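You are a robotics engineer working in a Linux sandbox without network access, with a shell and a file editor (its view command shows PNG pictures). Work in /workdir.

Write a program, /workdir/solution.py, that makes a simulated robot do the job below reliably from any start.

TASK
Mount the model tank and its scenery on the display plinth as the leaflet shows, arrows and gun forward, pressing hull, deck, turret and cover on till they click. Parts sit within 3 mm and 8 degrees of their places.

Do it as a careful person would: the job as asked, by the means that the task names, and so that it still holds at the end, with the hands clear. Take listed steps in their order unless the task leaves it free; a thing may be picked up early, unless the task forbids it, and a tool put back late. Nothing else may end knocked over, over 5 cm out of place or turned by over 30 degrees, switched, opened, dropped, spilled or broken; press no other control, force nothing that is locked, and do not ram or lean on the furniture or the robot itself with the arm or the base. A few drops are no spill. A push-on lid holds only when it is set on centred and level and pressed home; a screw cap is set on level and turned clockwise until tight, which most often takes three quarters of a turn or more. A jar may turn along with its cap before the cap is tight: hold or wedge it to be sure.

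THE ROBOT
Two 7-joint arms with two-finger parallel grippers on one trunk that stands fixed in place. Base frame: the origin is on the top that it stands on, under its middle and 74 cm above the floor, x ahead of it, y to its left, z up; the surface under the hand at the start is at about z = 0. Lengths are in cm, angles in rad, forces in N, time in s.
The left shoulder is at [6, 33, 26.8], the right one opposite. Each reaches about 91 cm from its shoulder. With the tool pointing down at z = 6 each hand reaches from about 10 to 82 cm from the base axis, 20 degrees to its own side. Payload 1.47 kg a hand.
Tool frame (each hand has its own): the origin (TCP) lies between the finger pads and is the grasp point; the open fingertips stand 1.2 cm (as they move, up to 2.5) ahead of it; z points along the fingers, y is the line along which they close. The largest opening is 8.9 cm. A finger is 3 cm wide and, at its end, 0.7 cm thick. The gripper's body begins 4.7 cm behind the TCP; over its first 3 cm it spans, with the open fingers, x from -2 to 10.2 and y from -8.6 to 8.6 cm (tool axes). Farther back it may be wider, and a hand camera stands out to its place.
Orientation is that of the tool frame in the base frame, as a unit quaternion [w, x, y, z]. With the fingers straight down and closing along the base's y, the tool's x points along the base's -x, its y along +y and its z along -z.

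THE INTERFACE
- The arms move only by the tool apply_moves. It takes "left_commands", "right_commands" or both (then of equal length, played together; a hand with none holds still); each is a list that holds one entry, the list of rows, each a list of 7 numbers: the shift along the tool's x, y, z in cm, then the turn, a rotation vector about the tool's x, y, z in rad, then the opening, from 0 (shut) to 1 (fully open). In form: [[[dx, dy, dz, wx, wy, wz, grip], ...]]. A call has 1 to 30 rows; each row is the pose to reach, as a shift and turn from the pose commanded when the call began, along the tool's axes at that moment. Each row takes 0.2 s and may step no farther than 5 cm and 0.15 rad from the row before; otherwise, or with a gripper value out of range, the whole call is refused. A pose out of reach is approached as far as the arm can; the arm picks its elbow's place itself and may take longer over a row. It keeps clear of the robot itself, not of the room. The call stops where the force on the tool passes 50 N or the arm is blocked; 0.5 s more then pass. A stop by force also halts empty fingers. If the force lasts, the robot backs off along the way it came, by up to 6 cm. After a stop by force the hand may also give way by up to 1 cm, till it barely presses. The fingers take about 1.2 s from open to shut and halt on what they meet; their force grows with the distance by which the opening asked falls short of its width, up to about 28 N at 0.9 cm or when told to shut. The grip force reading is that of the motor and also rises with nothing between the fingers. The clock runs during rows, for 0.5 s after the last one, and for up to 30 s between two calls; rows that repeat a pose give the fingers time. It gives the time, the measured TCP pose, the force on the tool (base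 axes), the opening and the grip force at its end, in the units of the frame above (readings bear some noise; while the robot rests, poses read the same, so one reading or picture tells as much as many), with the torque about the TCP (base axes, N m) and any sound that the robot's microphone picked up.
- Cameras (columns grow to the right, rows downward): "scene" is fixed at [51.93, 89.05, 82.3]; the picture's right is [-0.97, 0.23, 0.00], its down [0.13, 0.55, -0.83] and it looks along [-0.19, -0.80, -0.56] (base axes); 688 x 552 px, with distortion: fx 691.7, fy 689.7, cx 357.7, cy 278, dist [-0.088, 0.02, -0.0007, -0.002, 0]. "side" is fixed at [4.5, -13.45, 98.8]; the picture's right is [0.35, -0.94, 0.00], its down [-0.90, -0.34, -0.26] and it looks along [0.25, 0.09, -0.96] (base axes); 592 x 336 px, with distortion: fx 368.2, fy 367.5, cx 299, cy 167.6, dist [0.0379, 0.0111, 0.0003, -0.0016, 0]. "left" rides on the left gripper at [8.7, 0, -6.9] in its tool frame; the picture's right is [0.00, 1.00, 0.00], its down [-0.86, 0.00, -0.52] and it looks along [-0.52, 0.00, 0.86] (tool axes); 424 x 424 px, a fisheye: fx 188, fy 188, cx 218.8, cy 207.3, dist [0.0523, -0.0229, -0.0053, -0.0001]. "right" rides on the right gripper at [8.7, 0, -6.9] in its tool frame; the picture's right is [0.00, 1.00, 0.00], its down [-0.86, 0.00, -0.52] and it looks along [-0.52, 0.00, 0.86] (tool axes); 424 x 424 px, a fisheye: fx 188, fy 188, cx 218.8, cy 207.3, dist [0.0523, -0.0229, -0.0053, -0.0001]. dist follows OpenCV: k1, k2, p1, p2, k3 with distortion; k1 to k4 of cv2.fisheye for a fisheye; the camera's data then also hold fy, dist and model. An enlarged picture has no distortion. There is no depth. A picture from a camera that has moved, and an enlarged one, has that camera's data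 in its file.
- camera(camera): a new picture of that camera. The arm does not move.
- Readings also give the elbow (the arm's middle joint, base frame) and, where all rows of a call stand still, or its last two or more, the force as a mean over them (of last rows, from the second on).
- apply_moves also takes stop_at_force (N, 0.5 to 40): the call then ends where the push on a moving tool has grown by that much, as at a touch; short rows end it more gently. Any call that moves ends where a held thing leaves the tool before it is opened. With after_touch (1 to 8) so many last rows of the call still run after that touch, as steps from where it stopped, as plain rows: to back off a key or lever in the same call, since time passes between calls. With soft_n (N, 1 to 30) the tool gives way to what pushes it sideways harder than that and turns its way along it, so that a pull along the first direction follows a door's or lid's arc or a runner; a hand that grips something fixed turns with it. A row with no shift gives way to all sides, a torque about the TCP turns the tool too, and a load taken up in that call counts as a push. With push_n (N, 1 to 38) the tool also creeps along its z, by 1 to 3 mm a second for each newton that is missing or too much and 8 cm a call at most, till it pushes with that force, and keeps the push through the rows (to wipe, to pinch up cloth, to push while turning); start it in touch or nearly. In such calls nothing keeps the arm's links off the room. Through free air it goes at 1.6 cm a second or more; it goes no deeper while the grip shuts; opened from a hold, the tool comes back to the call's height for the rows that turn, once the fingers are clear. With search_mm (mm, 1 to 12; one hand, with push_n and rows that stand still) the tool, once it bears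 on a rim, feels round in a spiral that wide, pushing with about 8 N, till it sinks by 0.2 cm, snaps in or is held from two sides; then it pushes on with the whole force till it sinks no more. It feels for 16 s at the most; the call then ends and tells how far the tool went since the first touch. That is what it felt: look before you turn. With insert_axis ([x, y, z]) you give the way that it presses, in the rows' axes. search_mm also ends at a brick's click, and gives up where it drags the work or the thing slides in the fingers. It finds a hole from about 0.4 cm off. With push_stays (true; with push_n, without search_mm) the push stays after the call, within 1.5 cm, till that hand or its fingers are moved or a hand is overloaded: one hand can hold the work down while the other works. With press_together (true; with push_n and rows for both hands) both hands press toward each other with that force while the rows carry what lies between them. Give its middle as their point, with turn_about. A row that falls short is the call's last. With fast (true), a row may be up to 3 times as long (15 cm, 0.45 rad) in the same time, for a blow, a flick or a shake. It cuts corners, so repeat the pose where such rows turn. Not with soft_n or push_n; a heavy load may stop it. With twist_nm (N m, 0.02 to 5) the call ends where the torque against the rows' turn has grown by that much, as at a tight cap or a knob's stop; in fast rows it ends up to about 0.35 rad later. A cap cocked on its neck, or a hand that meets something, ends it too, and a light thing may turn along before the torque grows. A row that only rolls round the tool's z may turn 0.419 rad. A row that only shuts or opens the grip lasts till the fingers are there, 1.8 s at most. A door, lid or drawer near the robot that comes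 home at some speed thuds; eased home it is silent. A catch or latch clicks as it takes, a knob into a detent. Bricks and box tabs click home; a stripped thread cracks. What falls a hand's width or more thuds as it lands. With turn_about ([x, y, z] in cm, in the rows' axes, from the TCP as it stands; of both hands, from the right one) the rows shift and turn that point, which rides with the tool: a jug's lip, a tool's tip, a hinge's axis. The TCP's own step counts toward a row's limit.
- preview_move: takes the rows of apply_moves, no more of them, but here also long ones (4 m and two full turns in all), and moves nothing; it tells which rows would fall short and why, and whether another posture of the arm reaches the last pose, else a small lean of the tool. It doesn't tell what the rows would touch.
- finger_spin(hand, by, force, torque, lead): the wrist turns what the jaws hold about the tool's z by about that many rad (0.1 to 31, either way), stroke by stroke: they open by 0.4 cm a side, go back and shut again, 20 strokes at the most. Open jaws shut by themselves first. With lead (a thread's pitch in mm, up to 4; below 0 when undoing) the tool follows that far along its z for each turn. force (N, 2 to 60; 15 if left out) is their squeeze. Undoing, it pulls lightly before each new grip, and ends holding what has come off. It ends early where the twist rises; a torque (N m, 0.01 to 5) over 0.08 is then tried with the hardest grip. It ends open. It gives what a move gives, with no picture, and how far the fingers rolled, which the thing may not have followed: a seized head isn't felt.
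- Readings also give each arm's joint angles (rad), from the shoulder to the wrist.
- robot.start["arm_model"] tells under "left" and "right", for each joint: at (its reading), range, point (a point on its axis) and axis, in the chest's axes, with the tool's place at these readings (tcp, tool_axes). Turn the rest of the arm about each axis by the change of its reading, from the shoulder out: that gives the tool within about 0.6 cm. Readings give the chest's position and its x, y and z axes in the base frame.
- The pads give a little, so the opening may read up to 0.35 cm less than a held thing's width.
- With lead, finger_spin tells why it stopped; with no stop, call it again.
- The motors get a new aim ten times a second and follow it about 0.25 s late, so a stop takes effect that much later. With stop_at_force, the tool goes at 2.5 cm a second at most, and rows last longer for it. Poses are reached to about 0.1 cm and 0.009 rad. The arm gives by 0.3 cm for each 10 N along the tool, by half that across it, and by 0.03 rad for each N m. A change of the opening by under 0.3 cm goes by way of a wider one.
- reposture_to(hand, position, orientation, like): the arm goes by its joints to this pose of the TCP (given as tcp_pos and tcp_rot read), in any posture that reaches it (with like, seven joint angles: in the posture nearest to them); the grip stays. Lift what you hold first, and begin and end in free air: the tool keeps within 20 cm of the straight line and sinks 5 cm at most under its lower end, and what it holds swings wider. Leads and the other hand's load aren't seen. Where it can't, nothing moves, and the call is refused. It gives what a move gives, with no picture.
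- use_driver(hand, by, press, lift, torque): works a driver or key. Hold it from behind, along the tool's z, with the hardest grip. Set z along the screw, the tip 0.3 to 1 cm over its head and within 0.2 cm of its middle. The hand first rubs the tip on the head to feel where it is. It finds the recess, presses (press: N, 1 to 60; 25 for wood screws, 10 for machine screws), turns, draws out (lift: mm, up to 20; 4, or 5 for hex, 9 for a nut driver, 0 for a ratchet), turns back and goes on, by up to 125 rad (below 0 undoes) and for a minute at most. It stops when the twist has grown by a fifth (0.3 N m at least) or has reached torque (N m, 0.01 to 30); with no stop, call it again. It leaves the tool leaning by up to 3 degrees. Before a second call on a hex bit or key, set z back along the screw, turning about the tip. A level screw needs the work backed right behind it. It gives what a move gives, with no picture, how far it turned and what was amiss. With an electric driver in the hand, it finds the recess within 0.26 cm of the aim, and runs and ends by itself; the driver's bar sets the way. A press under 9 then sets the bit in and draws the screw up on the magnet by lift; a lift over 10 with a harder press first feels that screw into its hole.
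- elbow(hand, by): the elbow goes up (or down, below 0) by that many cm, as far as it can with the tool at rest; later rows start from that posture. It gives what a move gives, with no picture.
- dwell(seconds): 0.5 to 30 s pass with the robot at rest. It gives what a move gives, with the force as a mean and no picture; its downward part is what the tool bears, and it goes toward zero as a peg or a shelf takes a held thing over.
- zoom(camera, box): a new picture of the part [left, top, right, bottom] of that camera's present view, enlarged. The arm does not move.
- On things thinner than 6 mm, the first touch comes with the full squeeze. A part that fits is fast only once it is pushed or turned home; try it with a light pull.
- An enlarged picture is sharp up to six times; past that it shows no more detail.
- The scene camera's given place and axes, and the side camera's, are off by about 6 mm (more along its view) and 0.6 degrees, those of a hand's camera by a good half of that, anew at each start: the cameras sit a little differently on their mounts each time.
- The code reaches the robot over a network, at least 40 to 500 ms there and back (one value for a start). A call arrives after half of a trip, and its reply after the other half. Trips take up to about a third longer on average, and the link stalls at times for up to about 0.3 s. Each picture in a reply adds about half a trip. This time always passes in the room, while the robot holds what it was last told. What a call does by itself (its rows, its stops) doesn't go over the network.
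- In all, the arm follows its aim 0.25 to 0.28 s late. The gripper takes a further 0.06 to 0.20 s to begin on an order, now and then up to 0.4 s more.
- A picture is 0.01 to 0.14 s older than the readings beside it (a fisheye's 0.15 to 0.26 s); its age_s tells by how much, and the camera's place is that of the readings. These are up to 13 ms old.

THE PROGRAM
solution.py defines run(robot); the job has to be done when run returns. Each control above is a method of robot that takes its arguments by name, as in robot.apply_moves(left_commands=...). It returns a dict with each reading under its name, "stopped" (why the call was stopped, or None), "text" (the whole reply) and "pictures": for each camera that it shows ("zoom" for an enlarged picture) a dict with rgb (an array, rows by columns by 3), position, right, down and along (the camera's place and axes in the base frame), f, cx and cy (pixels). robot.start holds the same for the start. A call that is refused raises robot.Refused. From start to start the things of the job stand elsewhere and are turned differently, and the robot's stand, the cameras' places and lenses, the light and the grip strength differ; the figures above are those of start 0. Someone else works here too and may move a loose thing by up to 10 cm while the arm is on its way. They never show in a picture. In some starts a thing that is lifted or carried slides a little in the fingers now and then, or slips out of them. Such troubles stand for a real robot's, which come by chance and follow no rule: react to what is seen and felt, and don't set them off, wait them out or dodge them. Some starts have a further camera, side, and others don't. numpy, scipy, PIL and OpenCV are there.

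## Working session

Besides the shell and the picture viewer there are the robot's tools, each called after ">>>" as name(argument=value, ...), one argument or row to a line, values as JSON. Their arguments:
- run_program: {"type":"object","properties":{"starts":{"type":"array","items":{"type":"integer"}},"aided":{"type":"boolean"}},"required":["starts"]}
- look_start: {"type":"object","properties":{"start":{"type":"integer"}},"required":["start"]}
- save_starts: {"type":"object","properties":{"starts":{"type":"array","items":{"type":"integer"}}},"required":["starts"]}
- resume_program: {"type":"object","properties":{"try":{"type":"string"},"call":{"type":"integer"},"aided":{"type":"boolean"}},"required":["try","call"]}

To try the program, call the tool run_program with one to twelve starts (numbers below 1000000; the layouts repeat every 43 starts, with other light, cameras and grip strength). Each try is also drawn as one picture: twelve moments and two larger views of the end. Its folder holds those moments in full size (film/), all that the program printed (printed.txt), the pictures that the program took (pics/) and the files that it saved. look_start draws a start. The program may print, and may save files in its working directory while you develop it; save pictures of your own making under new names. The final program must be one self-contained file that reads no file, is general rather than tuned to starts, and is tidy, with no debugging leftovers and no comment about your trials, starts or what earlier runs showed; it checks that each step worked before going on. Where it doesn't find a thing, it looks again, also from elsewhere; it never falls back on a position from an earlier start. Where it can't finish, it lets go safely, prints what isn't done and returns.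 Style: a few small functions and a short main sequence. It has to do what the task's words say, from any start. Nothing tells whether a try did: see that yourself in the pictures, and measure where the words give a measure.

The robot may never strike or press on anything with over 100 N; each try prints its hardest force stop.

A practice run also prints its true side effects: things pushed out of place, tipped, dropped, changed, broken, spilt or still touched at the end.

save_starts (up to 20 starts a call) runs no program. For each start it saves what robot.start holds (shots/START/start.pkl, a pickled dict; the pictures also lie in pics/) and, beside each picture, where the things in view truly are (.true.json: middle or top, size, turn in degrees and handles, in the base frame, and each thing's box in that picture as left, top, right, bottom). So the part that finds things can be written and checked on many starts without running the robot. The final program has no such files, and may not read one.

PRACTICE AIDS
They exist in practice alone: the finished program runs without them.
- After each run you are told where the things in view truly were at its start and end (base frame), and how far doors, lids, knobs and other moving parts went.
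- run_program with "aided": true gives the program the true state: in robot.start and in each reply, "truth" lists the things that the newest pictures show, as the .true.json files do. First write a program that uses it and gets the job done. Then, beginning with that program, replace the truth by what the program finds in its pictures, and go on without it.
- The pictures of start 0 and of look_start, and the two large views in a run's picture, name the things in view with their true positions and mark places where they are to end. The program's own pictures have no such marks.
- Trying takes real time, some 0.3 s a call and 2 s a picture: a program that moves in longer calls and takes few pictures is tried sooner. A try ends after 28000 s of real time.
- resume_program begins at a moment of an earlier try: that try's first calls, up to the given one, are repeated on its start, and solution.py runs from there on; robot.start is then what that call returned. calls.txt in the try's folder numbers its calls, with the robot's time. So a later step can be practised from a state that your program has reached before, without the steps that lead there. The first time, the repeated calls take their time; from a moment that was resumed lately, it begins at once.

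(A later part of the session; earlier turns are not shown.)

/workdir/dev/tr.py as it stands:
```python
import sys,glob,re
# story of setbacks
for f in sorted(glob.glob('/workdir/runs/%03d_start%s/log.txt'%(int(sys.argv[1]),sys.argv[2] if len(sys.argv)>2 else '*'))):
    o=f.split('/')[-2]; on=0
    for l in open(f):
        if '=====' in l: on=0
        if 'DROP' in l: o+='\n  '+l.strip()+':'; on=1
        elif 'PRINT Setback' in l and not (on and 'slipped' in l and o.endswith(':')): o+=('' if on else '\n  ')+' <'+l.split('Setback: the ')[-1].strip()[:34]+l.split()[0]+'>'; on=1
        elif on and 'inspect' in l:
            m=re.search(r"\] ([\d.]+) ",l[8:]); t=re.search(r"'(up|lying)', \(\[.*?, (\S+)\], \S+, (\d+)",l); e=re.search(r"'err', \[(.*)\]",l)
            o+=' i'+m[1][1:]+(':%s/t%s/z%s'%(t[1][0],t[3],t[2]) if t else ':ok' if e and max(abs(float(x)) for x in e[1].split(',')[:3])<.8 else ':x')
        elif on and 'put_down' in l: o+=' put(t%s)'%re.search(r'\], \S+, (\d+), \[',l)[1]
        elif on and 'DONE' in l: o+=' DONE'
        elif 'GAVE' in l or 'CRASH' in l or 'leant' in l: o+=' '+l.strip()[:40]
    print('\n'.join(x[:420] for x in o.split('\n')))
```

```bash
cd /workdir/dev; python3 tr.py 39
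```

```text
039_start47
  [74] DROP wall 4: i.88:ok DONE
  [172] DROP tree 6: i.94:l/t99/z0.8 put(t99) i.91:l/t99/z0.8 put(t0) i.98:ok DONE
  [268] DROP hull 6: i.85:ok i.63:x i.66:x i.63:x i.49:x i.53:x i.34:x <fingers met something on their way[316]> i.85:ok i.66:x i.57:x i.85:ok i.51:x i.66:x i.57:x <fingers met something on their way[363]> i.82:ok i.51:x i.82:ok i.65:x i.52:x <fingers met something on their way[416]> i.85:ok i.63:x i.53:x i.66:x i.63:x i.48:x i.35:x <fingers met something on their way[463]> i.85:ok i.66:x i.56:x i.85:ok i.51:x i.66:x
039_start52
  [76] DROP wall 8: i.91:l/t95/z0.4 <[101] PRINT Setback: no arm can ta[101]> i.91:l/t95/z0.4 <[117] PRINT Setback: no arm can ta[117]> i.91:l/t95/z0.4 <[135] PRINT Setback: no arm can ta[135]> i.91:l/t95/z0.4 <[149] PRINT Setback: no arm can ta[149]> i.91:l/t95/z0.4 <[167] PRINT Setback: no arm can ta[167]> i.91:l/t95/z0.4 <[185] PRINT Setback: no arm can ta[185]> i.90:l/t95/z0.4 <[199] PRINT Setback: no arm can ta[
039_start54
  [74] DROP wall 8: i.86:ok <fingers met something on their way[89]> i.86:ok <fingers met something on their way[103]> i.83:ok <fingers met something on their way[131]> i.86:ok DONE
   <right arm fell short.[167]> <right arm fell short.[170]> <right arm fell short.[173]> <right arm fell short.[176]> <right arm fell short.[179]> <right arm fell short.[182]> <right arm fell short.[185]> <right arm fell short.[188]> <right arm fell short.[191]> <right arm fell short.[194]> <right arm fell short.[197]> <right arm fell short.[200]> [202] GAVE UP name plate ('off', [7.8, -
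039_start56
   <drums did not lie between the fing[132]> i.96:ok <drums did not lie between the fing[147]> i.95:ok
  [170] DROP drums 7: i.93:l/t95/z1.0 put(t95) i.95:l/t95/z1.0 put(t0) i.95:ok DONE
   <[297] PRINT Setback: no arm can ta[297]> i.91:ok <[305] PRINT Setback: no arm can ta[305]> i.91:ok <[313] PRINT Setback: no arm can ta[313]> i.91:ok <[321] PRINT Setback: no arm can ta[321]> i.91:ok <[329] PRINT Setback: no arm can ta[329]> i.91:ok <[337] PRINT Setback: no arm can ta[337]> i.91:ok <[345] PRINT Setback: no arm can ta[345]> i.91:ok <[353] PRINT Setback: no arm can ta[353]> i.91:ok <[361] PRINT Setb
039_start57
  [100] DROP name plate 3: i.94:l/t96/z0.4 <name plate did not lie between the[116]> i.94:l/t96/z0.4 put(t96) i.95:l/t96/z0.4 put(t0) i.94:ok DONE
  [235] DROP tree 7: i.75:l/t99/z2.6 i.65:l/t99/z2.6 i.50:l/t99/z2.6 i.66:l/t99/z2.6 i.63:l/t99/z2.6 i.62:l/t99/z2.6 i.65:l/t99/z2.6 put(t99) i.94:l/t99/z0.8 put(t0) i.98:ok DONE
  [366] DROP hull 8: i.84:ok i.67:x i.63:x i.67:x i.63:x i.51:x put(t0) i.94:ok DONE
  [488] DROP turret 6: i.82:u/t180/z0.7 i.69:u/t180/z0.7 i.71:u/t180/z0.7 i.58:u/t180/z0.7 <fingers met something on their way[526]> i.85:u/t180/z0.7 i.68:u/t180/z0.7 i.50:u/t180/z0.7 i.86:u/t180/z0.7 i.68:u/t180/z0.7 i.54:u/t180/z0.7 <fingers met something on their way[572]> i.89:u/t180/z0.7 <fingers met something on their way[586]> i.85:u/t180/z0.7 i.69:u/t180/z0.7 i.70:u/t180/z0.7 i.59:u/t180/z0.7 <fingers met som
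039_start58
  [76] DROP wall 4: i.91:ok DONE
  [218] DROP tree 4: i.96:l/t99/z0.8 <tree slipped out of the fingers.[241]> i.95:l/t99/z0.8 put(t0) i.97:ok DONE
  [313] DROP hull 6: i.88:u/t21/z3.4 <fingers did not close on the hull.[333]> i.88:u/t21/z3.4 <hull slipped out of the fingers.[353]> i.80:u/t27/z2.3 i.66:u/t27/z2.3 i.66:u/t27/z2.3 i.43:u/t27/z2.3 i.54:u/t27/z2.3 i.65:u/t27/z2.3 <hull did not lie between the finge[396]> i.83:u/t27/z2.3 i.67:u/t27/z2.3 i.81:u/t27/z2.3 i.54:u/t27/z2.3 i.49:u/t27/z2.3 i.54:u/t27/z2.3 <hull did not lie between the finge[439]> i.82:u/t2
  [585] DROP deck 6: i.97:ok DONE
039_start64
  [78] DROP wall 8: i.89:l/t95/z0.4 <[107] PRINT Setback: no arm can ta[107]> i.89:l/t95/z0.4 <[119] PRINT Setback: no arm can ta[119]> i.89:l/t95/z0.4 <[131] PRINT Setback: no arm can ta[131]> i.89:l/t95/z0.4 <[143] PRINT Setback: no arm can ta[143]> i.89:l/t95/z0.4 <[155] PRINT Setback: no arm can ta[155]> i.89:l/t95/z0.4 <[167] PRINT Setback: no arm can ta[167]> i.89:l/t95/z0.4 <[179] PRINT Setback: no arm can ta[
039_start67
  [138] DROP drums 6: i.94:l/t106/z0.7 put(t106) i.95:l/t106/z0.7 <drums slipped out of the fingers.[185]> i.94:l/t106/z0.7 put(t106) i.94:l/t106/z0.7 <drums did not lie between the fing[226]> i.95:l/t106/z0.7 put(t0) i.96:ok DONE
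  [301] DROP tree 8: i.88:l/t99/z0.8 put(t0) i.97:ok DONE
  [376] DROP hull 8: i.80:ok i.74:x i.74:x i.63:x i.53:x i.62:x i.63:x put(t0) i.94:ok DONE
   <fingers met something on their way[494]> i.96:ok
  [519] DROP turret 8: i.71:x i.66:x i.60:x i.69:x i.72:ok i.53:x i.59:x i.55:x <turret had moved.[567]> i.65:x i.73:ok i.73:ok i.56:x i.68:x <turret had moved.[604]> i.70:x i.72:x i.52:x i.72:x i.70:x i.61:x i.52:x <fingers met something on their way[652]> i.70:x i.70:x i.60:x i.68:x i.72:ok i.54:x i.59:x i.55:x <turret had moved.[701]> i.65:x i.73:ok i.73:ok i.55:x i.68:x <turret had moved.[737]> i.70:x i.72:x i.49
```

```bash
cd /workdir/dev; ls; wc -l src/*.py; cat build.sh; cat src/1_geometry.py src/2_kit.py
```

```text
a.txt
a1.py
a2.py
a3.py
am.py
b.txt
ba.py
ba1.py
ba2.py
ba3.py
build.sh
cal.pkl
ck.py
cn.py
common.py
drop.py
ed.py
h1.py
harness.py
hullv.pkl
lay1.png
lay2.png
lg.py
m.png
m_deck.png
m_drums.png
m_hull.png
m_plate.png
m_tree.png
m_turret.png
m_wall.png
motion.py
o1.py
o2.py
off.py
p1.py
p2.py
par0.pkl
par8.pkl
plinthv.pkl
s2.py
s3.py
sk.py
sol.py
src
st.py
stub.py
survey.py
t.png
t2.png
tile.py
tr.py
x1.py
x2.py
x3.py
x4.py
   80 src/1_geometry.py
   94 src/2_kit.py
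  142 src/3_vision.py
   74 src/4_search.py
  252 src/5_arm.py
   67 src/6_plan.py
  332 src/7_job.py
 1041 total
#!/bin/bash
# build.sh [extra files...] -> /workdir/solution.py ; also dev/sol.py (clean)
cd /workdir/dev; cat src/*.py > sol.py; cat sol.py "$@" > ../solution.py; python3 -c "import ast;ast.parse(open('/workdir/solution.py').read())"; wc -l sol.py
"""Mounts the model tank and its scenery on the display plinth.

Parts are found by colour and outline with the hand cameras, gripped across their sides and lowered
into their seats by touch. Lengths are in cm and angles in rad. A frame is a 4 x 4 matrix. A hand's
pose is (x, y, z, yaw, tilt): yaw is the side on which its camera is, and tilt raises the camera.
"""
from dataclasses import dataclass
from itertools import combinations_with_replacement, islice, product
from math import atan2, cos, pi, sin, sqrt

import cv2
import numpy as np
from numpy.linalg import inv, norm
from scipy.ndimage import gaussian_filter1d, map_coordinates
from scipy.optimize import least_squares
from scipy.spatial.transform import Rotation


class Setback(Exception):
    """A step did not work, but may when it is tried again."""


# ---------------------------------------------------------------- geometry

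def frame(x=0.0, y=0.0, z=0.0, yaw=0.0, pitch=0.0, roll=0.0):
    matrix = np.eye(4)
    matrix[:3, :3] = Rotation.from_euler("ZYX", [yaw, pitch, roll]).as_matrix()
    matrix[:3, 3] = x, y, z
    return matrix


def nudge(change):
    """The frame of a shift and a rotation vector."""
    matrix = np.eye(4)
    matrix[:3, :3] = cv2.Rodrigues(np.array(change[3:], float))[0]
    matrix[:3, 3] = change[:3]
    return matrix


def change_of(matrix):
    return np.r_[matrix[:3, 3], Rotation.from_matrix(matrix[:3, :3]).as_rotvec()]


def moved(matrix, points):
    return np.asarray(points) @ matrix[:3, :3].T + matrix[:3, 3]


def hand_frame(pose):
    return frame(*pose[:4], -pose[4], pi)


def hand_pose(matrix):
    return np.r_[matrix[:3, 3], atan2(matrix[0, 1], -matrix[1, 1]), atan2(matrix[2, 0], -matrix[2, 2])]


def raised(pose, height):
    return pose + np.array([0, 0, height, 0, 0])


def wrap(angle):
    return (angle + pi) % (2 * pi) - pi


def difference(pose, other):
    return np.r_[pose[:3] - other[:3], wrap(pose[3:] - other[3:])]


def mirrored(*points):
    return np.r_[points, np.multiply(points, [1, -1, 1])].astype(float)


def box(length, width, low, high, x=0.0, y=0.0):
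    return np.array(list(product((x - length / 2, x + length / 2), (y - width / 2, y + width / 2), (low, high))))


def lathe(*rings, x=0.0):
    """A round body, given by (radius, height) pairs."""
    return np.array([(x + r * cos(a), r * sin(a), z) for r, z in rings for a in np.arange(20) * pi / 10])


# ---------------------------------------------------------------- the kit

ONE_WAY = [(0, 0), (pi, pi)]
EITHER_WAY = list(product((0, pi), repeat=2))
ANY_WAY = list(product(np.arange(8) * pi / 4, (pi / 2, -pi / 2)))

# Colours are RGB as shares of the table's.
TABLE, RIM, BLACK, SAND = (1, 1, 1), (0.55, 0.55, 0.55), (0.38, 0.37, 0.35), (0.92, 0.76, 0.51)
BRICK, MORTAR, BRASS, YELLOW = (0.59, 0.33, 0.26), (0.9, 0.71, 0.6), (0.86, 0.7, 0.34), (1.3, 1.07, 0.3)
BLUE, FIR, OLIVE = (0.29, 0.43, 0.69), (0.21, 0.42, 0.21), (0.33, 0.35, 0.3)
GREEN, GRILLE, LETTERING = (0.45, 0.54, 0.39), (0.35, 0.4, 0.31), (0.6, 0.5, 0.28)


@dataclass(eq=False)
class Part:
    """A part in its own frame: the origin is under its middle, and its front is toward -x."""
    name: str
    pieces: list                # convex point sets that make up its outline
    paints: list                # (point set, colour) pairs that draw it, in this order
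    tint: tuple                 # RGB weights under which it is brighter than its surroundings
    seat: tuple = (0, 0, 0)     # its place in the plinth's frame
    depth: float = 0.0          # how far it sinks into its seat
    width: float = 0.0          # between the fingers
    grip: float = 0.0           # height of the fingertips over its foot
    ways: list = None           # the hand's yaw on the part and over the plinth
    clicks: bool = False
    clear: bool = False
    falls: tuple = ()           # pitch and roll, in degrees, at which it can lie on its side
    par: float = 0.87           # the likeness at which a find is sure
    pose: np.ndarray = None     # where it was last seen
    likeness: float = 0.0       # how well it matched there
    known: bool = False         # it has been found at some time
    lost: bool = True           # it has to be looked for
    upset: bool = False         # it may have fallen over

    @property
    def solids(self):
        return [box(19.8, 5.8, 0, 5.8)] if self.clear else self.pieces

    @property
    def points(self):
        return np.vstack(self.solids)

    def was_near(self, pose):
        return self.known and norm(pose[:2, 3] - self.pose[:2, 3]) < 18

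    def rests(self):
        """The frames in which it may lie on a level surface."""
        turns = [frame(0, 0, 0, 0, *np.radians(fall)) for fall in self.falls * self.upset]
        return [np.eye(4), *(frame(*-turn[:2, 2], -moved(turn, self.points)[:, 2].min()) @ turn for turn in turns)]


def painted(colour, *pieces):
    return [(piece, colour) for piece in pieces]


def arrow(tip, z):
    return painted(YELLOW, mirrored((tip, 0, z), (tip + 1.38, 0.81, z)), box(1.7, 0.68, z, z, x=tip + 2.15))


def make_kit():
    """The plinth, and then the parts in the order of the leaflet."""
    ground = box(19.31, 5.32, 1.1, 1.8)
    wall = [box(3.6, 1, 0, 0.4), *(box(3.47 - 0.475 * i, 0.69, 0.4, 1.555 + 0.239 * i) for i in range(4))]
    plate = [box(4.6, 0.8, 0, 0.4), box(4.6, 0.5, 0.4, 1.85)]
    drums = [box(2, 1.6, 0, 0.4), *(lathe((0.429, 0.4), (0.429, 1.72), x=x) for x in (-0.457, 0.457))]
    tree = [lathe((0.8, 0), (0.8, 0.4)), lathe((0.95, 0.7), (0.95, 1.4), (0.72, 2.4), (0.03, 4.2))]
    hull = [box(9.82, 4.1, 1.65, 1.8),
            mirrored((-5, 2, 1.4), (4.85, 2, 1.4), (-5, 2, 0.85), (4.85, 2, 0.85), (-3.7, 2, 0), (3.5, 2, 0))]
    deck = [mirrored((-4.92, 2.03, 0.33), (4.92, 2.03, 0.33), (-3.35, 1.94, 1), (4.84, 1.94, 1)), box(8.7, 2.5, 0, 0.3)]
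    octagon = [(-2.34, 0.69), (-1.33, 1.66), (1.12, 1.66), (2.34, 1.245)]
    turret = [mirrored(*[(x, y, z) for x, y in octagon for z in (0.35, 1.2)]), box(5.9, 0.22, 0.8, 1, x=-5.25)]
    rim = box(19.8, 5.8, 0, 0.15)
    return [
        Part("plinth", [ground], [(box(20.4, 6.4, 0, 1), BLACK), (ground, SAND), *arrow(-1.61, 1.8)], (0.5, 0.5, -1)),
        Part("wall", wall, [*painted(BRICK, *wall), (box(2.8, 0.6, 2.1, 2.1), MORTAR)], (1, -0.7, -0.7),
             (-7.2, 1.7, 1.3), 0.5, 0.71, 0.75, EITHER_WAY, falls=((0, 95),), par=0.82),
        Part("name plate", plate, [*painted(BRASS, *plate), (box(3.8, 0, 0.85, 1.4), LETTERING)], (0.5, 0.5, -1.2),
             (-6.9, -1.8, 1.3), 0.5, 0.53, 0.75, EITHER_WAY, falls=((0, 96),), par=0.82),
        Part("drums", drums, painted(BLUE, *drums), (-1, -0.3, 1),
             (7.99, -1.33, 1.3), 0.5, 0.83, 0.75, EITHER_WAY, falls=((0, 106), (95, 0))),
        Part("tree", tree, list(zip(tree, (SAND, FIR))), (-0.4, 0.2, -0.6),
             (8.1, 1.3, 1.3), 0.5, 2.0, 0.7, ANY_WAY, falls=((0, 99),)),
        Part("hull", hull, painted(OLIVE, *hull) + arrow(-2.77, 0.63), (-0.4, 0, -0.4),
             (0.85, 0, 1.8), 0.25, 4.09, 0.6, ONE_WAY, clicks=True),
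        Part("deck", deck, [*painted(GREEN, *deck), (box(2.4, 3, 1, 1, x=3.2), GRILLE)], (-0.5, 1, -0.8),
             (0.85, 0, 3.27), 0.3, 3.96, 0.48, ONE_WAY, clicks=True),
        Part("turret", turret, painted(GREEN, *turret), (-0.5, 1, -0.8),
             (0.63, 0, 3.9), 0.37, 3.43, 0.48, ONE_WAY, clicks=True),
        Part("cover", [rim], [(box(20.1, 6.1, 0, 0), RIM), (box(19, 5, 0, 0), TABLE)], (-0.3, -0.3, -0.3),
             (0, 0, 1), 0.8, 5.82, 3.0, EITHER_WAY, clicks=True, clear=True, par=0.58),
    ]
```

```bash
cd /workdir/dev; cat src/3_vision.py src/4_search.py
```

```text
# ---------------------------------------------------------------- measuring by outline

MOUNT = np.array([[0, -0.8557, -0.5175, 8.673], [1, 0, 0, 0], [0, -0.5175, 0.8557, -6.917], [0, 0, 0, 1]])
CAST = (0.96, 0.99, 1)  # the table's hue beside white


def project(lens, camera, points):
    seen = (points - camera[:3, 3]) @ camera[:3, :3]
    if lens.get("model") == "fisheye":
        off_axis = np.hypot(seen[..., :1], seen[..., 1:2]) + 1e-9
        angle = np.arctan2(off_axis, seen[..., 2:])
        scale = angle * np.polyval([*lens["dist"][::-1], 1], angle ** 2) / off_axis
    else:
        scale = 1 / np.maximum(seen[..., 2:], 0.5)
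    return seen[..., :2] * scale * lens["f"] + [lens["cx"], lens["cy"]]


def zoom_box(lens, camera, points):
    """The box in the fisheye picture whose enlargement, which is free of distortion, shows the points."""
    rays = np.clip(project(dict(f=1, cx=0, cy=0), camera, points), (-1.6, -1.4), (1.6, 0.8))
    middle, half = (rays.min(0) + rays.max(0)) / 2, max(0.19, np.ptp(rays, axis=0).max() / 2 + 0.08)
    square = np.array([[(middle[0] + x, middle[1] + y, 1) for x in (-half, half)] for y in (-half, half)])
    corners = project(lens, np.eye(4), square)
    edges = corners[:, 0, 0].max(), corners[0, :, 1].max(), corners[:, 1, 0].min(), corners[1, :, 1].min()
    return [int(edge) for edge in np.clip(np.add(edges, (-2, -2, 3, 3)), 0, lens["rgb"].shape[0] - 1)]


class View:
    """A picture of a hand's camera, with a mask of what is hidden in it."""

    def __init__(self, picture, white, mount_error):
        self.picture, self.mount_error = picture, mount_error
        self.rgb = (picture["rgb"] / white / CAST).astype(np.float32)
        self.nominal = np.eye(4)
        self.nominal[:3] = np.transpose([picture[key] for key in ("right", "down", "along", "position")])
        self.eye, self.hand = self.nominal[:3, 3], self.nominal @ inv(MOUNT)
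        self.hidden = np.zeros(self.rgb.shape[:2], np.uint8)
        if picture.get("model") == "fisheye":
            self.hidden = cv2.dilate(cv2.erode(np.uint8(picture["rgb"].max(2) < 12), np.ones((5, 5))), np.ones((15, 15)))

    def hide(self, pieces):
        self.hidden |= cv2.dilate(self.mask(pieces), np.ones((15, 15)))

    def project(self, points):
        return project(self.picture, self.nominal @ nudge(self.mount_error), points)

    def mask(self, pieces):
        mask = np.zeros(self.rgb.shape[:2], np.uint8)
        for piece in pieces:
            fill(mask, self.project(piece), 1)
        return mask


def fill(image, pixels, value):
    cv2.fillConvexPoly(image, cv2.convexHull(np.round(pixels * 16).astype(np.int32)), value, shift=4)


def outline(view, part, pose):
    """Points of the part that lie on its visible outline, with their outward directions in the picture."""
    points, normals = [], []
    for piece in part.pieces:
        pixels = view.project(moved(pose, piece))
        corners = cv2.convexHull(pixels.astype(np.float32), returnPoints=False).ravel()
        for i, j in zip(corners, np.roll(corners, -1)):
            side = pixels[j] - pixels[i]
            count = int(np.clip(norm(side) / 3, 1, 300))
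            points.extend(piece[i] + np.outer((np.arange(count) + 0.5) / count, piece[j] - piece[i]))
            normals.extend([side[::-1] * [1, -1] / (norm(side) + 1e-9)] * count)
    points, normals = np.array(points), np.array(normals)
    covered = view.mask([moved(pose, piece) for piece in part.pieces]) | view.hidden
    covered = np.pad(covered[5:-5, 5:-5], 5, constant_values=1)
    beside = view.project(moved(pose, points)) + 2 * normals
    visible = map_coordinates(covered, beside.T[::-1], order=0, cval=1) == 0
    return points[visible], normals[visible]


def nearest_edges(view, part, pose, reach):
    """Pairs the outline with the edges within `reach` pixels, and tells which of those are distinct."""
    points, normals = outline(view, part, pose)
    if len(points) < 20:
        raise Setback(f"the {part.name} went out of sight")
    contrast = cv2.GaussianBlur(view.rgb, (0, 0), 0.7)
    contrast = (np.log(0.2 + contrast) if reach > 3 else contrast) @ part.tint   # the log hides shading but shifts edges
    steps = np.arange(-reach - 3, reach + 3.1, 0.5)
    pixels = view.project(moved(pose, points))
    lines = pixels[:, None] + steps[:, None] * normals[:, None]
    fall = -gaussian_filter1d(map_coordinates(contrast, lines.T[::-1], order=1, mode="nearest").T, 2, order=1)
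    peak = (fall * np.exp(-0.5 * (steps / reach) ** 2))[:, 6:-6].argmax(1) + 6
    before, at, after = (fall[np.arange(len(peak)), peak + i] for i in (-1, 0, 1))
    offset = steps[peak] + np.clip(0.25 * (before - after) / np.minimum(before - 2 * at + after, -1e-9), -0.5, 0.5)
    distinct = (at > np.maximum(before, after)) & (at > max(0.006, 0.25 * np.median(at)))
    return points, normals, pixels + offset[:, None] * normals, distinct


def misfit(view, pose, edges):
    points, normals, pixels, distinct = edges
    return ((view.project(moved(pose, points)) - pixels) * normals).sum(1)[distinct]


def shifted(pose, x, y, yaw):
    """The pose slid over the table and turned on the spot."""
    return frame(*(pose[:3, 3] + (x, y, 0)), yaw) @ frame(*-pose[:3, 3]) @ pose


def solve(errors, count, reach):
    return least_squares(lambda x: np.r_[errors(x), 3 * x], np.zeros(count), loss="cauchy",
                         f_scale=max(0.7, reach / 4), x_scale="jac", max_nfev=15).x


def fit(view, part, pose):
    """The pose near the given one at which the part's outline lies on the picture's edges."""
    pixels_per_cm = view.picture["f"] / norm(pose[:3, 3] - view.eye)
    for reach in np.geomspace(np.clip(0.3 * pixels_per_cm, 6, 16), 3, 4).round():
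        edges = nearest_edges(view, part, pose, reach)
        pose = shifted(pose, *solve(lambda x: misfit(view, shifted(pose, *x), edges), 3, reach))
    return pose


def support(view, part, pose):
    """The share of the outline that the picture bears out."""
    edges = nearest_edges(view, part, pose, 4)
    return (abs(misfit(view, pose, edges)) < 2).sum() / len(edges[0])


def fit_mount(views, part, pose):
    """Finds a part's pose together with the mount error that several views of it share."""
    mount_error = views[0].mount_error
    for reach in (24, 14, 8, 5, 3):
        edges = [nearest_edges(view, part, pose, reach) for view in views]
        so_far = mount_error.copy()

        def errors(x):
            mount_error[:] = so_far + x[3:]
            trial = shifted(pose, *x[:3])
            return np.concatenate([*map(misfit, views, [trial] * len(views), edges), mount_error[3:] / 0.005])

        amounts = solve(errors, 9, reach)
        mount_error[:] = so_far + amounts[3:]
        pose = shifted(pose, *amounts[:3])
    return pose


# ---------------------------------------------------------------- finding by colour

OPPONENTS = np.array([[0.25, 2.4, 0.6], [0.25, -3.3, 0.6], [0.25, 0.9, -1.2]], np.float32)


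def signature(rgb):
    """Brightness, redness and yellowness on a log scale, with strong ones damped; all are zero for the table."""
    signs = np.log((rgb + 0.1) / 1.1) @ OPPONENTS
    return signs / np.sqrt(1 + 0.4 * (signs ** 2).sum(-1, keepdims=True))


def overhead(view, part, grid, cell):
    """The signatures at a level grid of points, and how well each of them is seen."""
    pixels = view.project(grid).astype(np.float32)
    blur = 0.01 + 0.3 * np.median(norm(np.diff(pixels, axis=0), axis=2))
    rgb = cv2.remap(cv2.GaussianBlur(view.rgb, (0, 0), blur), pixels, None, cv2.INTER_LINEAR)
    seen = cv2.remap(1 - view.hidden, pixels, None, cv2.INTER_NEAREST).astype(np.float32)
    table = cv2.morphologyEx(rgb[..., 2], cv2.MORPH_CLOSE, np.ones((int(8 / cell) | 1,) * 2))
    signs = signature(rgb / np.maximum(table, 0.45)[..., None])
    if part.clear:  # all that shows of it is a faint, thin rim
        rim = cv2.morphologyEx(signs[..., 0], cv2.MORPH_BLACKHAT, np.ones((int(1 / cell) | 1,) * 2))
        signs = np.dstack([-0.35 * np.clip((rim - 0.012) / 0.04, 0, 1), 0.3 * norm(signs, axis=2), 0 * rim])
    else:           # hues that the part does not have count less
        hues = signature(np.float32([colour for _, colour in part.paints]))
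        kinship = (signs @ hues.T / norm(hues, axis=1)).max(2) / (norm(signs, axis=2) + 1e-6)
        signs *= np.clip(4 * kinship - 2.7, 0.55, 1)[..., None]
    return signs * seen[..., None], seen


def drawing(view, part, pose, middle, radius, cell):
    """How the part at that pose would look on the grid round `middle`, and the area that it spans."""
    eye, count = view.eye, 2 * radius + 1
    rgb, area = np.ones((3 * count, 3 * count, 3), np.float32), np.zeros((count, count), np.float32)
    for piece, colour in part.paints:
        rays = moved(pose, piece) - eye
        cells = (eye + rays * (middle[2] - eye[2]) / rays[:, 2:] - middle)[:, :2] / cell + radius
        fill(rgb, 3 * cells + 1, colour)
        fill(area, cells, 1)
    margin = cv2.getStructuringElement(cv2.MORPH_ELLIPSE, (2 * int(1.3 / cell) + 1,) * 2)
    return signature(cv2.blur(rgb, (5, 5))[1::3, 1::3]), cv2.dilate(area, margin)


def matches(views, part, poses, reach):
    """Slides drawings of the part at these poses over the table. Yields likeness (up to 1) and pose, best first."""
    middle = np.r_[poses[0][:2, 3], moved(poses[0], part.pieces[-1])[:, 2].mean()]
    size = norm(np.vstack(part.pieces), axis=1).max() + 2
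    cell = 0.25 if reach[0] > 10 else size / 60
    radius = int(size / cell)
    xs, ys = (np.arange(-int(r / cell) - radius, int(r / cell) + radius + 1) * cell for r in reach)
    likeness = np.zeros((len(poses), len(ys) - 2 * radius, len(xs) - 2 * radius), np.float32)
    for view in views:
        signs, seen = overhead(view, part, middle + np.stack(np.meshgrid(xs, ys, 0), -1)[:, :, 0], cell)
        weights = np.dstack([0.3 + 0.7 * seen, (signs ** 2).sum(2)])
        for k, pose in enumerate(poses):
            drawn, area = drawing(view, part, pose, middle, radius, cell)
            likeness[k] += (2 * cv2.matchTemplate(signs, drawn, cv2.TM_CCORR)
                            / cv2.matchTemplate(weights, np.dstack([(drawn ** 2).sum(2), area]), cv2.TM_CCORR))
    while True:
        k, j, i = np.unravel_index(likeness.argmax(), likeness.shape)
        yield likeness[k, j, i] / len(views), shifted(poses[k], xs[i + radius], ys[j + radius], 0)
        likeness[:, max(0, j - radius):j + radius, max(0, i - radius):i + radius] = 0


def all_ways(part, place, levels=(0,), turns=72):
    """The poses in which the part may lie at that place."""
    return [frame(*place, level, turn * 2 * pi / turns) @ rest
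            for level in levels for rest in part.rests() for turn in range(turns)]


def sweep(view, part):
    """The likeliest places of the part in the strip of the table under a lookout."""
    return matches([view], part, all_ways(part, (28, view.eye[1] - 3), turns=48), (32, 17))
```

```bash
cd /workdir/dev; cat src/5_arm.py src/6_plan.py
```

```text
# ---------------------------------------------------------------- the arms

FULL_OPENING = 8.9
BASES = {"left": np.array([6, 33]), "right": np.array([6, -33])}
PARKED = {"left": (44, 48, 46, 0, 0), "right": (14, -70, 30, -1.4, 0)}
POSTS = [(0, 0, 6.5), (6, 33, 5.5), (6, -33, 5.5)]      # the robot's mast and columns: x, y, radius
LANE = 31           # x of the free lane between the robot and the leaflet
LEAFLET_FOOT = 43   # the leaflet is taken to lean back from here unless a part shows that there is more room
CARRY = 7.4         # hand and load travel this high, above all parts

PROFILE = [(3.7, -15), (3, -9), (2.4, -4.8), (0, -4.8), (-2.4, -4.8), (-2.7, -7), (-3, -10), (-3.7, -15), (-4.5, -22)]
BODY = mirrored(*[(x, y, z) for x, z in PROFILE for y in (0, 2.6, 5.2)],                       # the gripper's housing,
                (-5.7, 1.6, -8.4), (-5.7, 0, -8.4), (-5.7, 1.6, -12),                          # its plug
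                (9.8, 2, -6.7), (9.8, 0, -6.7), (11, 2, -8.8), (7, 1.5, -7), (4.5, 1.5, -7))   # and its camera


def fingertip(opening):
    """How far the fingertips stand ahead of the TCP."""
    return sqrt(5.5 ** 2 - (opening / 2 - 0.9) ** 2) - 3


def fingers(opening):
    tip, half = fingertip(opening), opening / 2
    profile = [(half, tip), (half + 0.7, tip), (half + 1.15, tip - 0.9), (half + 2.5, -1.5),
               (5.2 + 0.4 * opening, -4), (half, -2)]
    finger = np.array([(x, y, z) for x in (-1.5, 0, 1.5) for y, z in profile])
    return [finger, finger * [1, -1, 1]]


def hand_points(opening):
    return np.vstack([*fingers(opening), BODY])


def room_cost(points, foot=LEAFLET_FOOT):
    """Grows as the points come near the robot's posts or the leaflet."""
    gaps = [(norm(points[:, :2] - (x, y), axis=1) - radius).min() for x, y, radius in POSTS]
    gaps.append((foot + 0.7 * points[:, 2] - points[:, 0]).min())
    return 2 * np.maximum(0, 1 - np.array(gaps)).sum()


def above(pose, shape, height=CARRY):
    """The pose raised till all of the shape that rides on the tool is at least that high."""
    return raised(pose, max(0, height - moved(hand_frame(pose), shape)[:, 2].min()))


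class Arm:
    def __init__(self, robot, side):
        self.robot, self.side, self.base = robot, side, BASES[side]
        self.lens = robot.start["pictures"][side]
        self.white = np.median(self.lens["rgb"][-55:-25, 180:260], axis=(0, 1))     # the gripper's white body
        self.mount_error, self.calibrated = np.zeros(6), False
        self.bias = np.eye(4)       # from the TCP's reading to where the camera's data put it
        self.grip, self.clicks = 1.0, 0     # clicks counts the catches that took, less those that gave way
        self.load, self.hold = None, None   # the held part and its frame in the tool's
        self.tried = []             # the frames at which it has set out to grip
        self.stalls = 0             # how often it has fallen short
        self.locate(robot.start)

    def locate(self, reply):
        """Takes the hand's pose from the readings alone."""
        self.read(reply)
        self.aim = self.at          # the commanded frame, from which rows count
        self.doubt = 0.01           # its variance
        self.pose = hand_pose(self.at)
        roll = reply[f"{self.side}_joint angles"][6]
        wound = self.azimuth(self.pose) + (roll if self.side == "left" else -roll)
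        self.pose[3] = wound + wrap(self.pose[3] - wound)

    def read(self, reply):
        w, *vector = reply[f"{self.side}_tcp_rot"]
        self.at = nudge([*reply[f"{self.side}_tcp_pos"], *Rotation.from_quat([*vector, w]).as_rotvec()]) @ self.bias
        self.opening = float(np.clip(reply[f"{self.side}_width"], 0, FULL_OPENING))
        self.elbow_height = reply[f"{self.side}_elbow"][2]
        self.clicks += str(reply.get("heard")).count("snap") - str(reply.get("heard")).count("pop")

    def shape(self):
        """Points of the hand and its load, in the tool frame."""
        return np.vstack([hand_points(self.opening), *self.load_pieces()])

    def load_pieces(self):
        return [moved(self.hold, piece) for piece in self.load.solids] if self.load else []

    def wrist(self, pose):
        """Where the wrist is from the shoulder."""
        x, y, z, yaw, tilt = pose
        return np.r_[(x, y) - self.base, z - 26.8] + 24.7 * np.r_[-sin(tilt) * cos(yaw), -sin(tilt) * sin(yaw), cos(tilt)]

    def azimuth(self, pose):
        return atan2(*self.wrist(pose)[1::-1])

    def unwound(self, pose):
        """The same pose, with its yaw counted so that the wrist is turned by less than half a turn."""
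        return np.r_[pose[:3], self.azimuth(pose) + wrap(pose[3] - self.azimuth(pose)), pose[4]]

    def strain(self, pose):
        """Grows as the pose folds, stretches or twists the arm, or lays it against the mast or the other arm."""
        wrist, twist = self.wrist(pose), abs(pose[3] - self.azimuth(pose))
        mast = norm(self.base + wrist[:2] * np.clip(-self.base @ wrist[:2] / (wrist[:2] @ wrist[:2]), 0, 1))
        other = norm(wrist[:2] + (0, 2 * self.base[1]))
        excess = np.maximum(0, (21 - norm(wrist[:2]), norm(wrist) - 64, 10 * (twist - 2.4), 13 - mast, 23 - other))
        return 0.3 * excess @ excess + 0.1 * twist

    def distrust(self, hand):
        """Grows with each stall of the arm, and with each earlier try to grip at that frame."""
        return 1.5 * (self.stalls + sum(norm((hand - earlier) * (8, 8, 8, 0.5)) < 1.2 for earlier in self.tried))

    def easy_near(self, pose):
        """The pose, shifted as little as it takes to make it easy and clear of the room."""
        def cost(shift):
            trial = pose + shift
            return 0.2 * norm(shift) + self.strain(trial) + 3 * room_cost(moved(hand_frame(trial), shape))

        shape = self.shape()
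        return pose + min(((x, y, 0, 0, 0) for x, y in product(range(-21, 22, 3), repeat=2)), key=cost)

    def route(self, start, goal, shape):
        """Poses that lead up, across and down to the goal, by way of the lane where that is clearer."""
        goal, level = self.unwound(goal), min(max(start[2], goal[2]), 24)
        twists = [pose[3] - self.azimuth(pose) for pose in (start, goal)]

        def across(*vias):
            corners = np.array([start[:2], *vias, goal[:2]])
            poses = np.linspace(start, goal, 7)
            poses[:, 2] = np.maximum(poses[:, 2], level)
            for axis in (0, 1):
                poses[:, axis] = np.interp(range(7), np.linspace(0, 6, len(corners)), corners[:, axis])
            for pose in poses:
                pose[3] = np.clip(pose[3], *(self.azimuth(pose) + np.r_[min(-2.5, *twists), max(2.5, *twists)]))
            return poses

        def cost(poses):
            worst = max(self.strain(pose) + 3 * room_cost(moved(hand_frame(pose), shape)) for pose in poses)
            return worst + 0.02 * norm(np.diff(poses[:, :2], axis=0), axis=1).sum()

        ways = [across(), across((LANE, (start[1] + goal[1]) / 2)), across((LANE, start[1]), (LANE, goal[1]))]
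        return [*min(ways, key=cost), goal]

    def rows(self, poses):
        rows, last = [], np.array([0, 0, 0, 1.0])
        for pose in poses:
            step = inv(self.aim) @ hand_frame(pose)
            turn = Rotation.from_matrix(step[:3, :3]).as_quat()
            last = turn if turn @ last > 0 else -turn
            vector = last[:3] * 2 * atan2(norm(last[:3]), last[3]) / (norm(last[:3]) + 1e-12)
            rows.append([float(value) for value in (*step[:3, 3], *vector, self.grip)])
        return {f"{self.side}_commands": [rows]}

    def reaches(self, poses):
        try:
            return "every row is in reach" in self.robot.preview_move(**self.rows(poses))["text"]
        except self.robot.Refused:
            return False

    def play(self, poses, **limits):
        """One call of rows. Tells whether it was stopped on the way."""
        reply = self.robot.apply_moves(**self.rows(poses), **limits)
        self.read(reply)
        nearest = min(poses, key=lambda pose: norm(hand_frame(pose) - self.at))
        self.track(nearest if reply["stopped"] else poses[-1], "push_n" in limits)
        if self.load and self.opening < self.grip * FULL_OPENING + 0.1:
            part, self.load = self.load, None
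            part.pose = frame(*self.pose[:2])
            raise Setback(f"the {part.name} slipped out of the fingers")
        if any("out of reach" in key for key in reply) and not reply["stopped"] and norm(self.pose - poses[-1]) > 0.3:
            self.stalls += 1
            raise Setback(f"the {self.side} arm fell short")
        return bool(reply["stopped"])

    def track(self, expected, crept=False):
        """Updates the commanded frame, weighing where it should be against where the hand has landed."""
        miss = difference(hand_pose(self.at), expected)
        astray = crept or norm(miss[:3]) > 0.3 or norm(miss[3:]) > 0.02
        self.doubt += astray + (0.003 * norm(expected - self.pose)) ** 2 + 0.012 ** 2
        trust = self.doubt / (self.doubt + 0.05 ** 2)
        self.doubt *= 1 - trust
        self.aim = hand_frame(expected) @ nudge(trust * change_of(inv(hand_frame(expected)) @ self.at))
        self.pose = expected + miss * astray

    def move(self, *goals, step=4.0, **limits):
        """Goes through the goals in straight lines and comes to rest. Tells whether it was stopped."""
        poses = [self.pose]
        for goal in goals:
            change = goal - poses[-1]
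            count = int(max(norm(change[:3]) / step, norm(change[3:]) / 0.13)) + 1
            poses.extend(np.linspace(poses[-1], goal, count + 1)[1:])
        poses = poses[1:] + poses[-1:] * 2
        return any(self.play(poses[i:i + 30], **limits) for i in range(0, len(poses), 30))

    def travel(self, goal):
        if self.elbow_height < 41:
            self.read(self.robot.elbow(hand=self.side, by=20))
        if self.move(*self.route(self.pose, np.array(goal, float), self.shape())):
            raise Setback(f"the {self.side} arm was stopped on its way")

    def rise(self):
        self.move(above(self.pose, self.shape()), step=1.5)

    def touch(self, goal, force=1.5):
        """Creeps toward the goal till the hand bears on something. Gives its height over the goal."""
        self.move(raised(goal, -0.3), step=0.05, stop_at_force=force)
        return self.at[2, 3] - goal[2]

    def wiggle(self, centre, radii, force):
        """Pushes down lightly while it goes round the centre in a spiral."""
        spiral = [centre[:2] + radius * np.r_[cos(0.7 * i), sin(0.7 * i)] for i, radius in enumerate([*radii, 0, 0])]
        self.play([np.r_[place, self.pose[2], centre[3:]] for place in spiral],
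                  push_n=force, insert_axis=(-self.aim[2, :3]).tolist())

    def park(self):
        """Goes out of the way; by its joints if it is stuck."""
        goal = np.array(PARKED[self.side], float)
        try:
            self.travel(goal)
        except Setback:
            *vector, w = Rotation.from_matrix(hand_frame(goal)[:3, :3]).as_quat().tolist()
            self.locate(self.robot.reposture_to(hand=self.side, position=goal[:3].tolist(), orientation=[w, *vector],
                                                like=list(self.robot.start[f"{self.side}_joint angles"])))

    def open(self, opening):
        self.grip = min(1.0, opening / FULL_OPENING)
        self.read(self.robot.apply_moves(**{f"{self.side}_commands": [[[0, 0, 0, 0, 0, 0, self.grip]]]}))

    def close(self):
        """Shuts the fingers and eases them to a grip that suits a small part."""
        self.open(0)
        self.open(max(self.opening - 0.55, 0.6 * self.opening))

    def release(self):
        self.load = None
        self.open(self.opening + 0.8)
        self.rise()

    def abandon(self):
        """Lowers the load where it is and lets go."""
        self.move(raised(self.pose, -moved(self.at, self.shape())[:, 2].min()), step=0.3, stop_at_force=3)
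        self.release()

    def look(self, points=None):
        """A new picture, enlarged round the points if any are given."""
        if points is None:
            picture = self.robot.camera(camera=self.side)["pictures"][self.side]
        else:
            edges = zoom_box(self.lens, self.at @ MOUNT @ nudge(self.mount_error), points)
            picture = self.robot.zoom(camera=self.side, box=edges)["pictures"]["zoom"]
        view = View(picture, self.white, self.mount_error)
        opaque = fingers(self.opening) + ([] if self.load and self.load.clear else self.load_pieces())
        view.hide([moved(view.hand, piece) for piece in opaque])
        offset = nudge(change_of(inv(self.at) @ view.hand))
        self.bias, self.at, self.aim = self.bias @ offset, self.at @ offset, self.aim @ offset
        return view


# ---------------------------------------------------------------- ways to carry a part

TILTS = np.radians([0, 12, -12, 22, -22, 32, -30, 42])


@dataclass(eq=False)
class Carry:
    """One way to take a part somewhere."""
    grip: np.ndarray    # the hand's frame in the part's
    width: float
    goal: np.ndarray    # the part's frame at the end
    cost: float


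def upright(pose):
    return pose[2, 2] > 0.9


def level_under(part, pose):
    """The level frame on the surface under the part; if that lies on its side, x points toward its top."""
    heading = pose[:2, 0] if upright(pose) else pose[:2, 2]
    return frame(*moved(pose, (0, 0, 1))[:2], moved(pose, part.points)[:, 2].min(), atan2(*heading[::-1]))


def grasp(height, width, yaw, tilt):
    """The hand's frame over the origin, with the lowest finger corner at that height."""
    return hand_frame((0, 0, height + 1.5 * abs(sin(tilt)) + fingertip(width) * cos(tilt), yaw, tilt))


def span(part, grip):
    return np.ptp(moved(inv(grip), part.points)[:, 1])


def seatings(part, plinth):
    """The ways to carry a standing part to its seat."""
    return [Carry(grasp(part.grip, part.width, yaw, tilt), part.width, plinth @ frame(*part.seat, seat_yaw - yaw), 6 * abs(tilt))
            for (yaw, seat_yaw), tilt in product(part.ways, TILTS)]


def rightings(part, pose):
    """The ways to stand a lying part up: the hand comes in low, grips its ends and swings over."""
    level, middle = level_under(part, pose), moved(pose, (0, 0, 1.2))
    turn = Rotation.align_vectors([(0, 0, 1)], [pose[:3, 2]])[0].as_rotvec()
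    goal = nudge([*level[:3, 3], *turn]) @ frame(*-pose[:3, 3]) @ pose
    for lean in np.radians([64, 56]):
        hand = hand_frame((*middle, atan2(-level[1, 0], -level[0, 0]), lean))
        width = span(part, inv(pose) @ hand)
        slide = 1.5 - (middle[2] - level[2, 3] - 0.12) / sin(lean)
        yield Carry(inv(pose) @ hand @ frame(slide, 0, -fingertip(width)), width, goal, 4.5 - 4 * lean)


def shifts(part, levels):
    """The ways to carry the part, as it lies, to one of these (cost, level frame) pairs."""
    lie = inv(level_under(part, part.pose)) @ part.pose
    for yaw, tilt in product(np.arange(0, 2 * pi, pi / 2 if upright(lie) else pi), TILTS):
        usual = upright(lie) and abs(sin(yaw)) < 0.5
        width = part.width if usual else span(part, inv(lie) @ frame(yaw=yaw))
        if width < 7:
            grip = inv(lie) @ grasp(part.grip if upright(lie) else 0.12, width, yaw, tilt)
            yield from (Carry(grip, width, level @ lie, cost + 6 * abs(tilt) + 0.5 * (not usual)) for cost, level in levels)


def gap(points, solid):
    """How far the points keep from the box round a solid; below zero if they enter it."""
    return np.maximum(solid.min(0) - points, points - solid.max(0)).max(1).min()
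```

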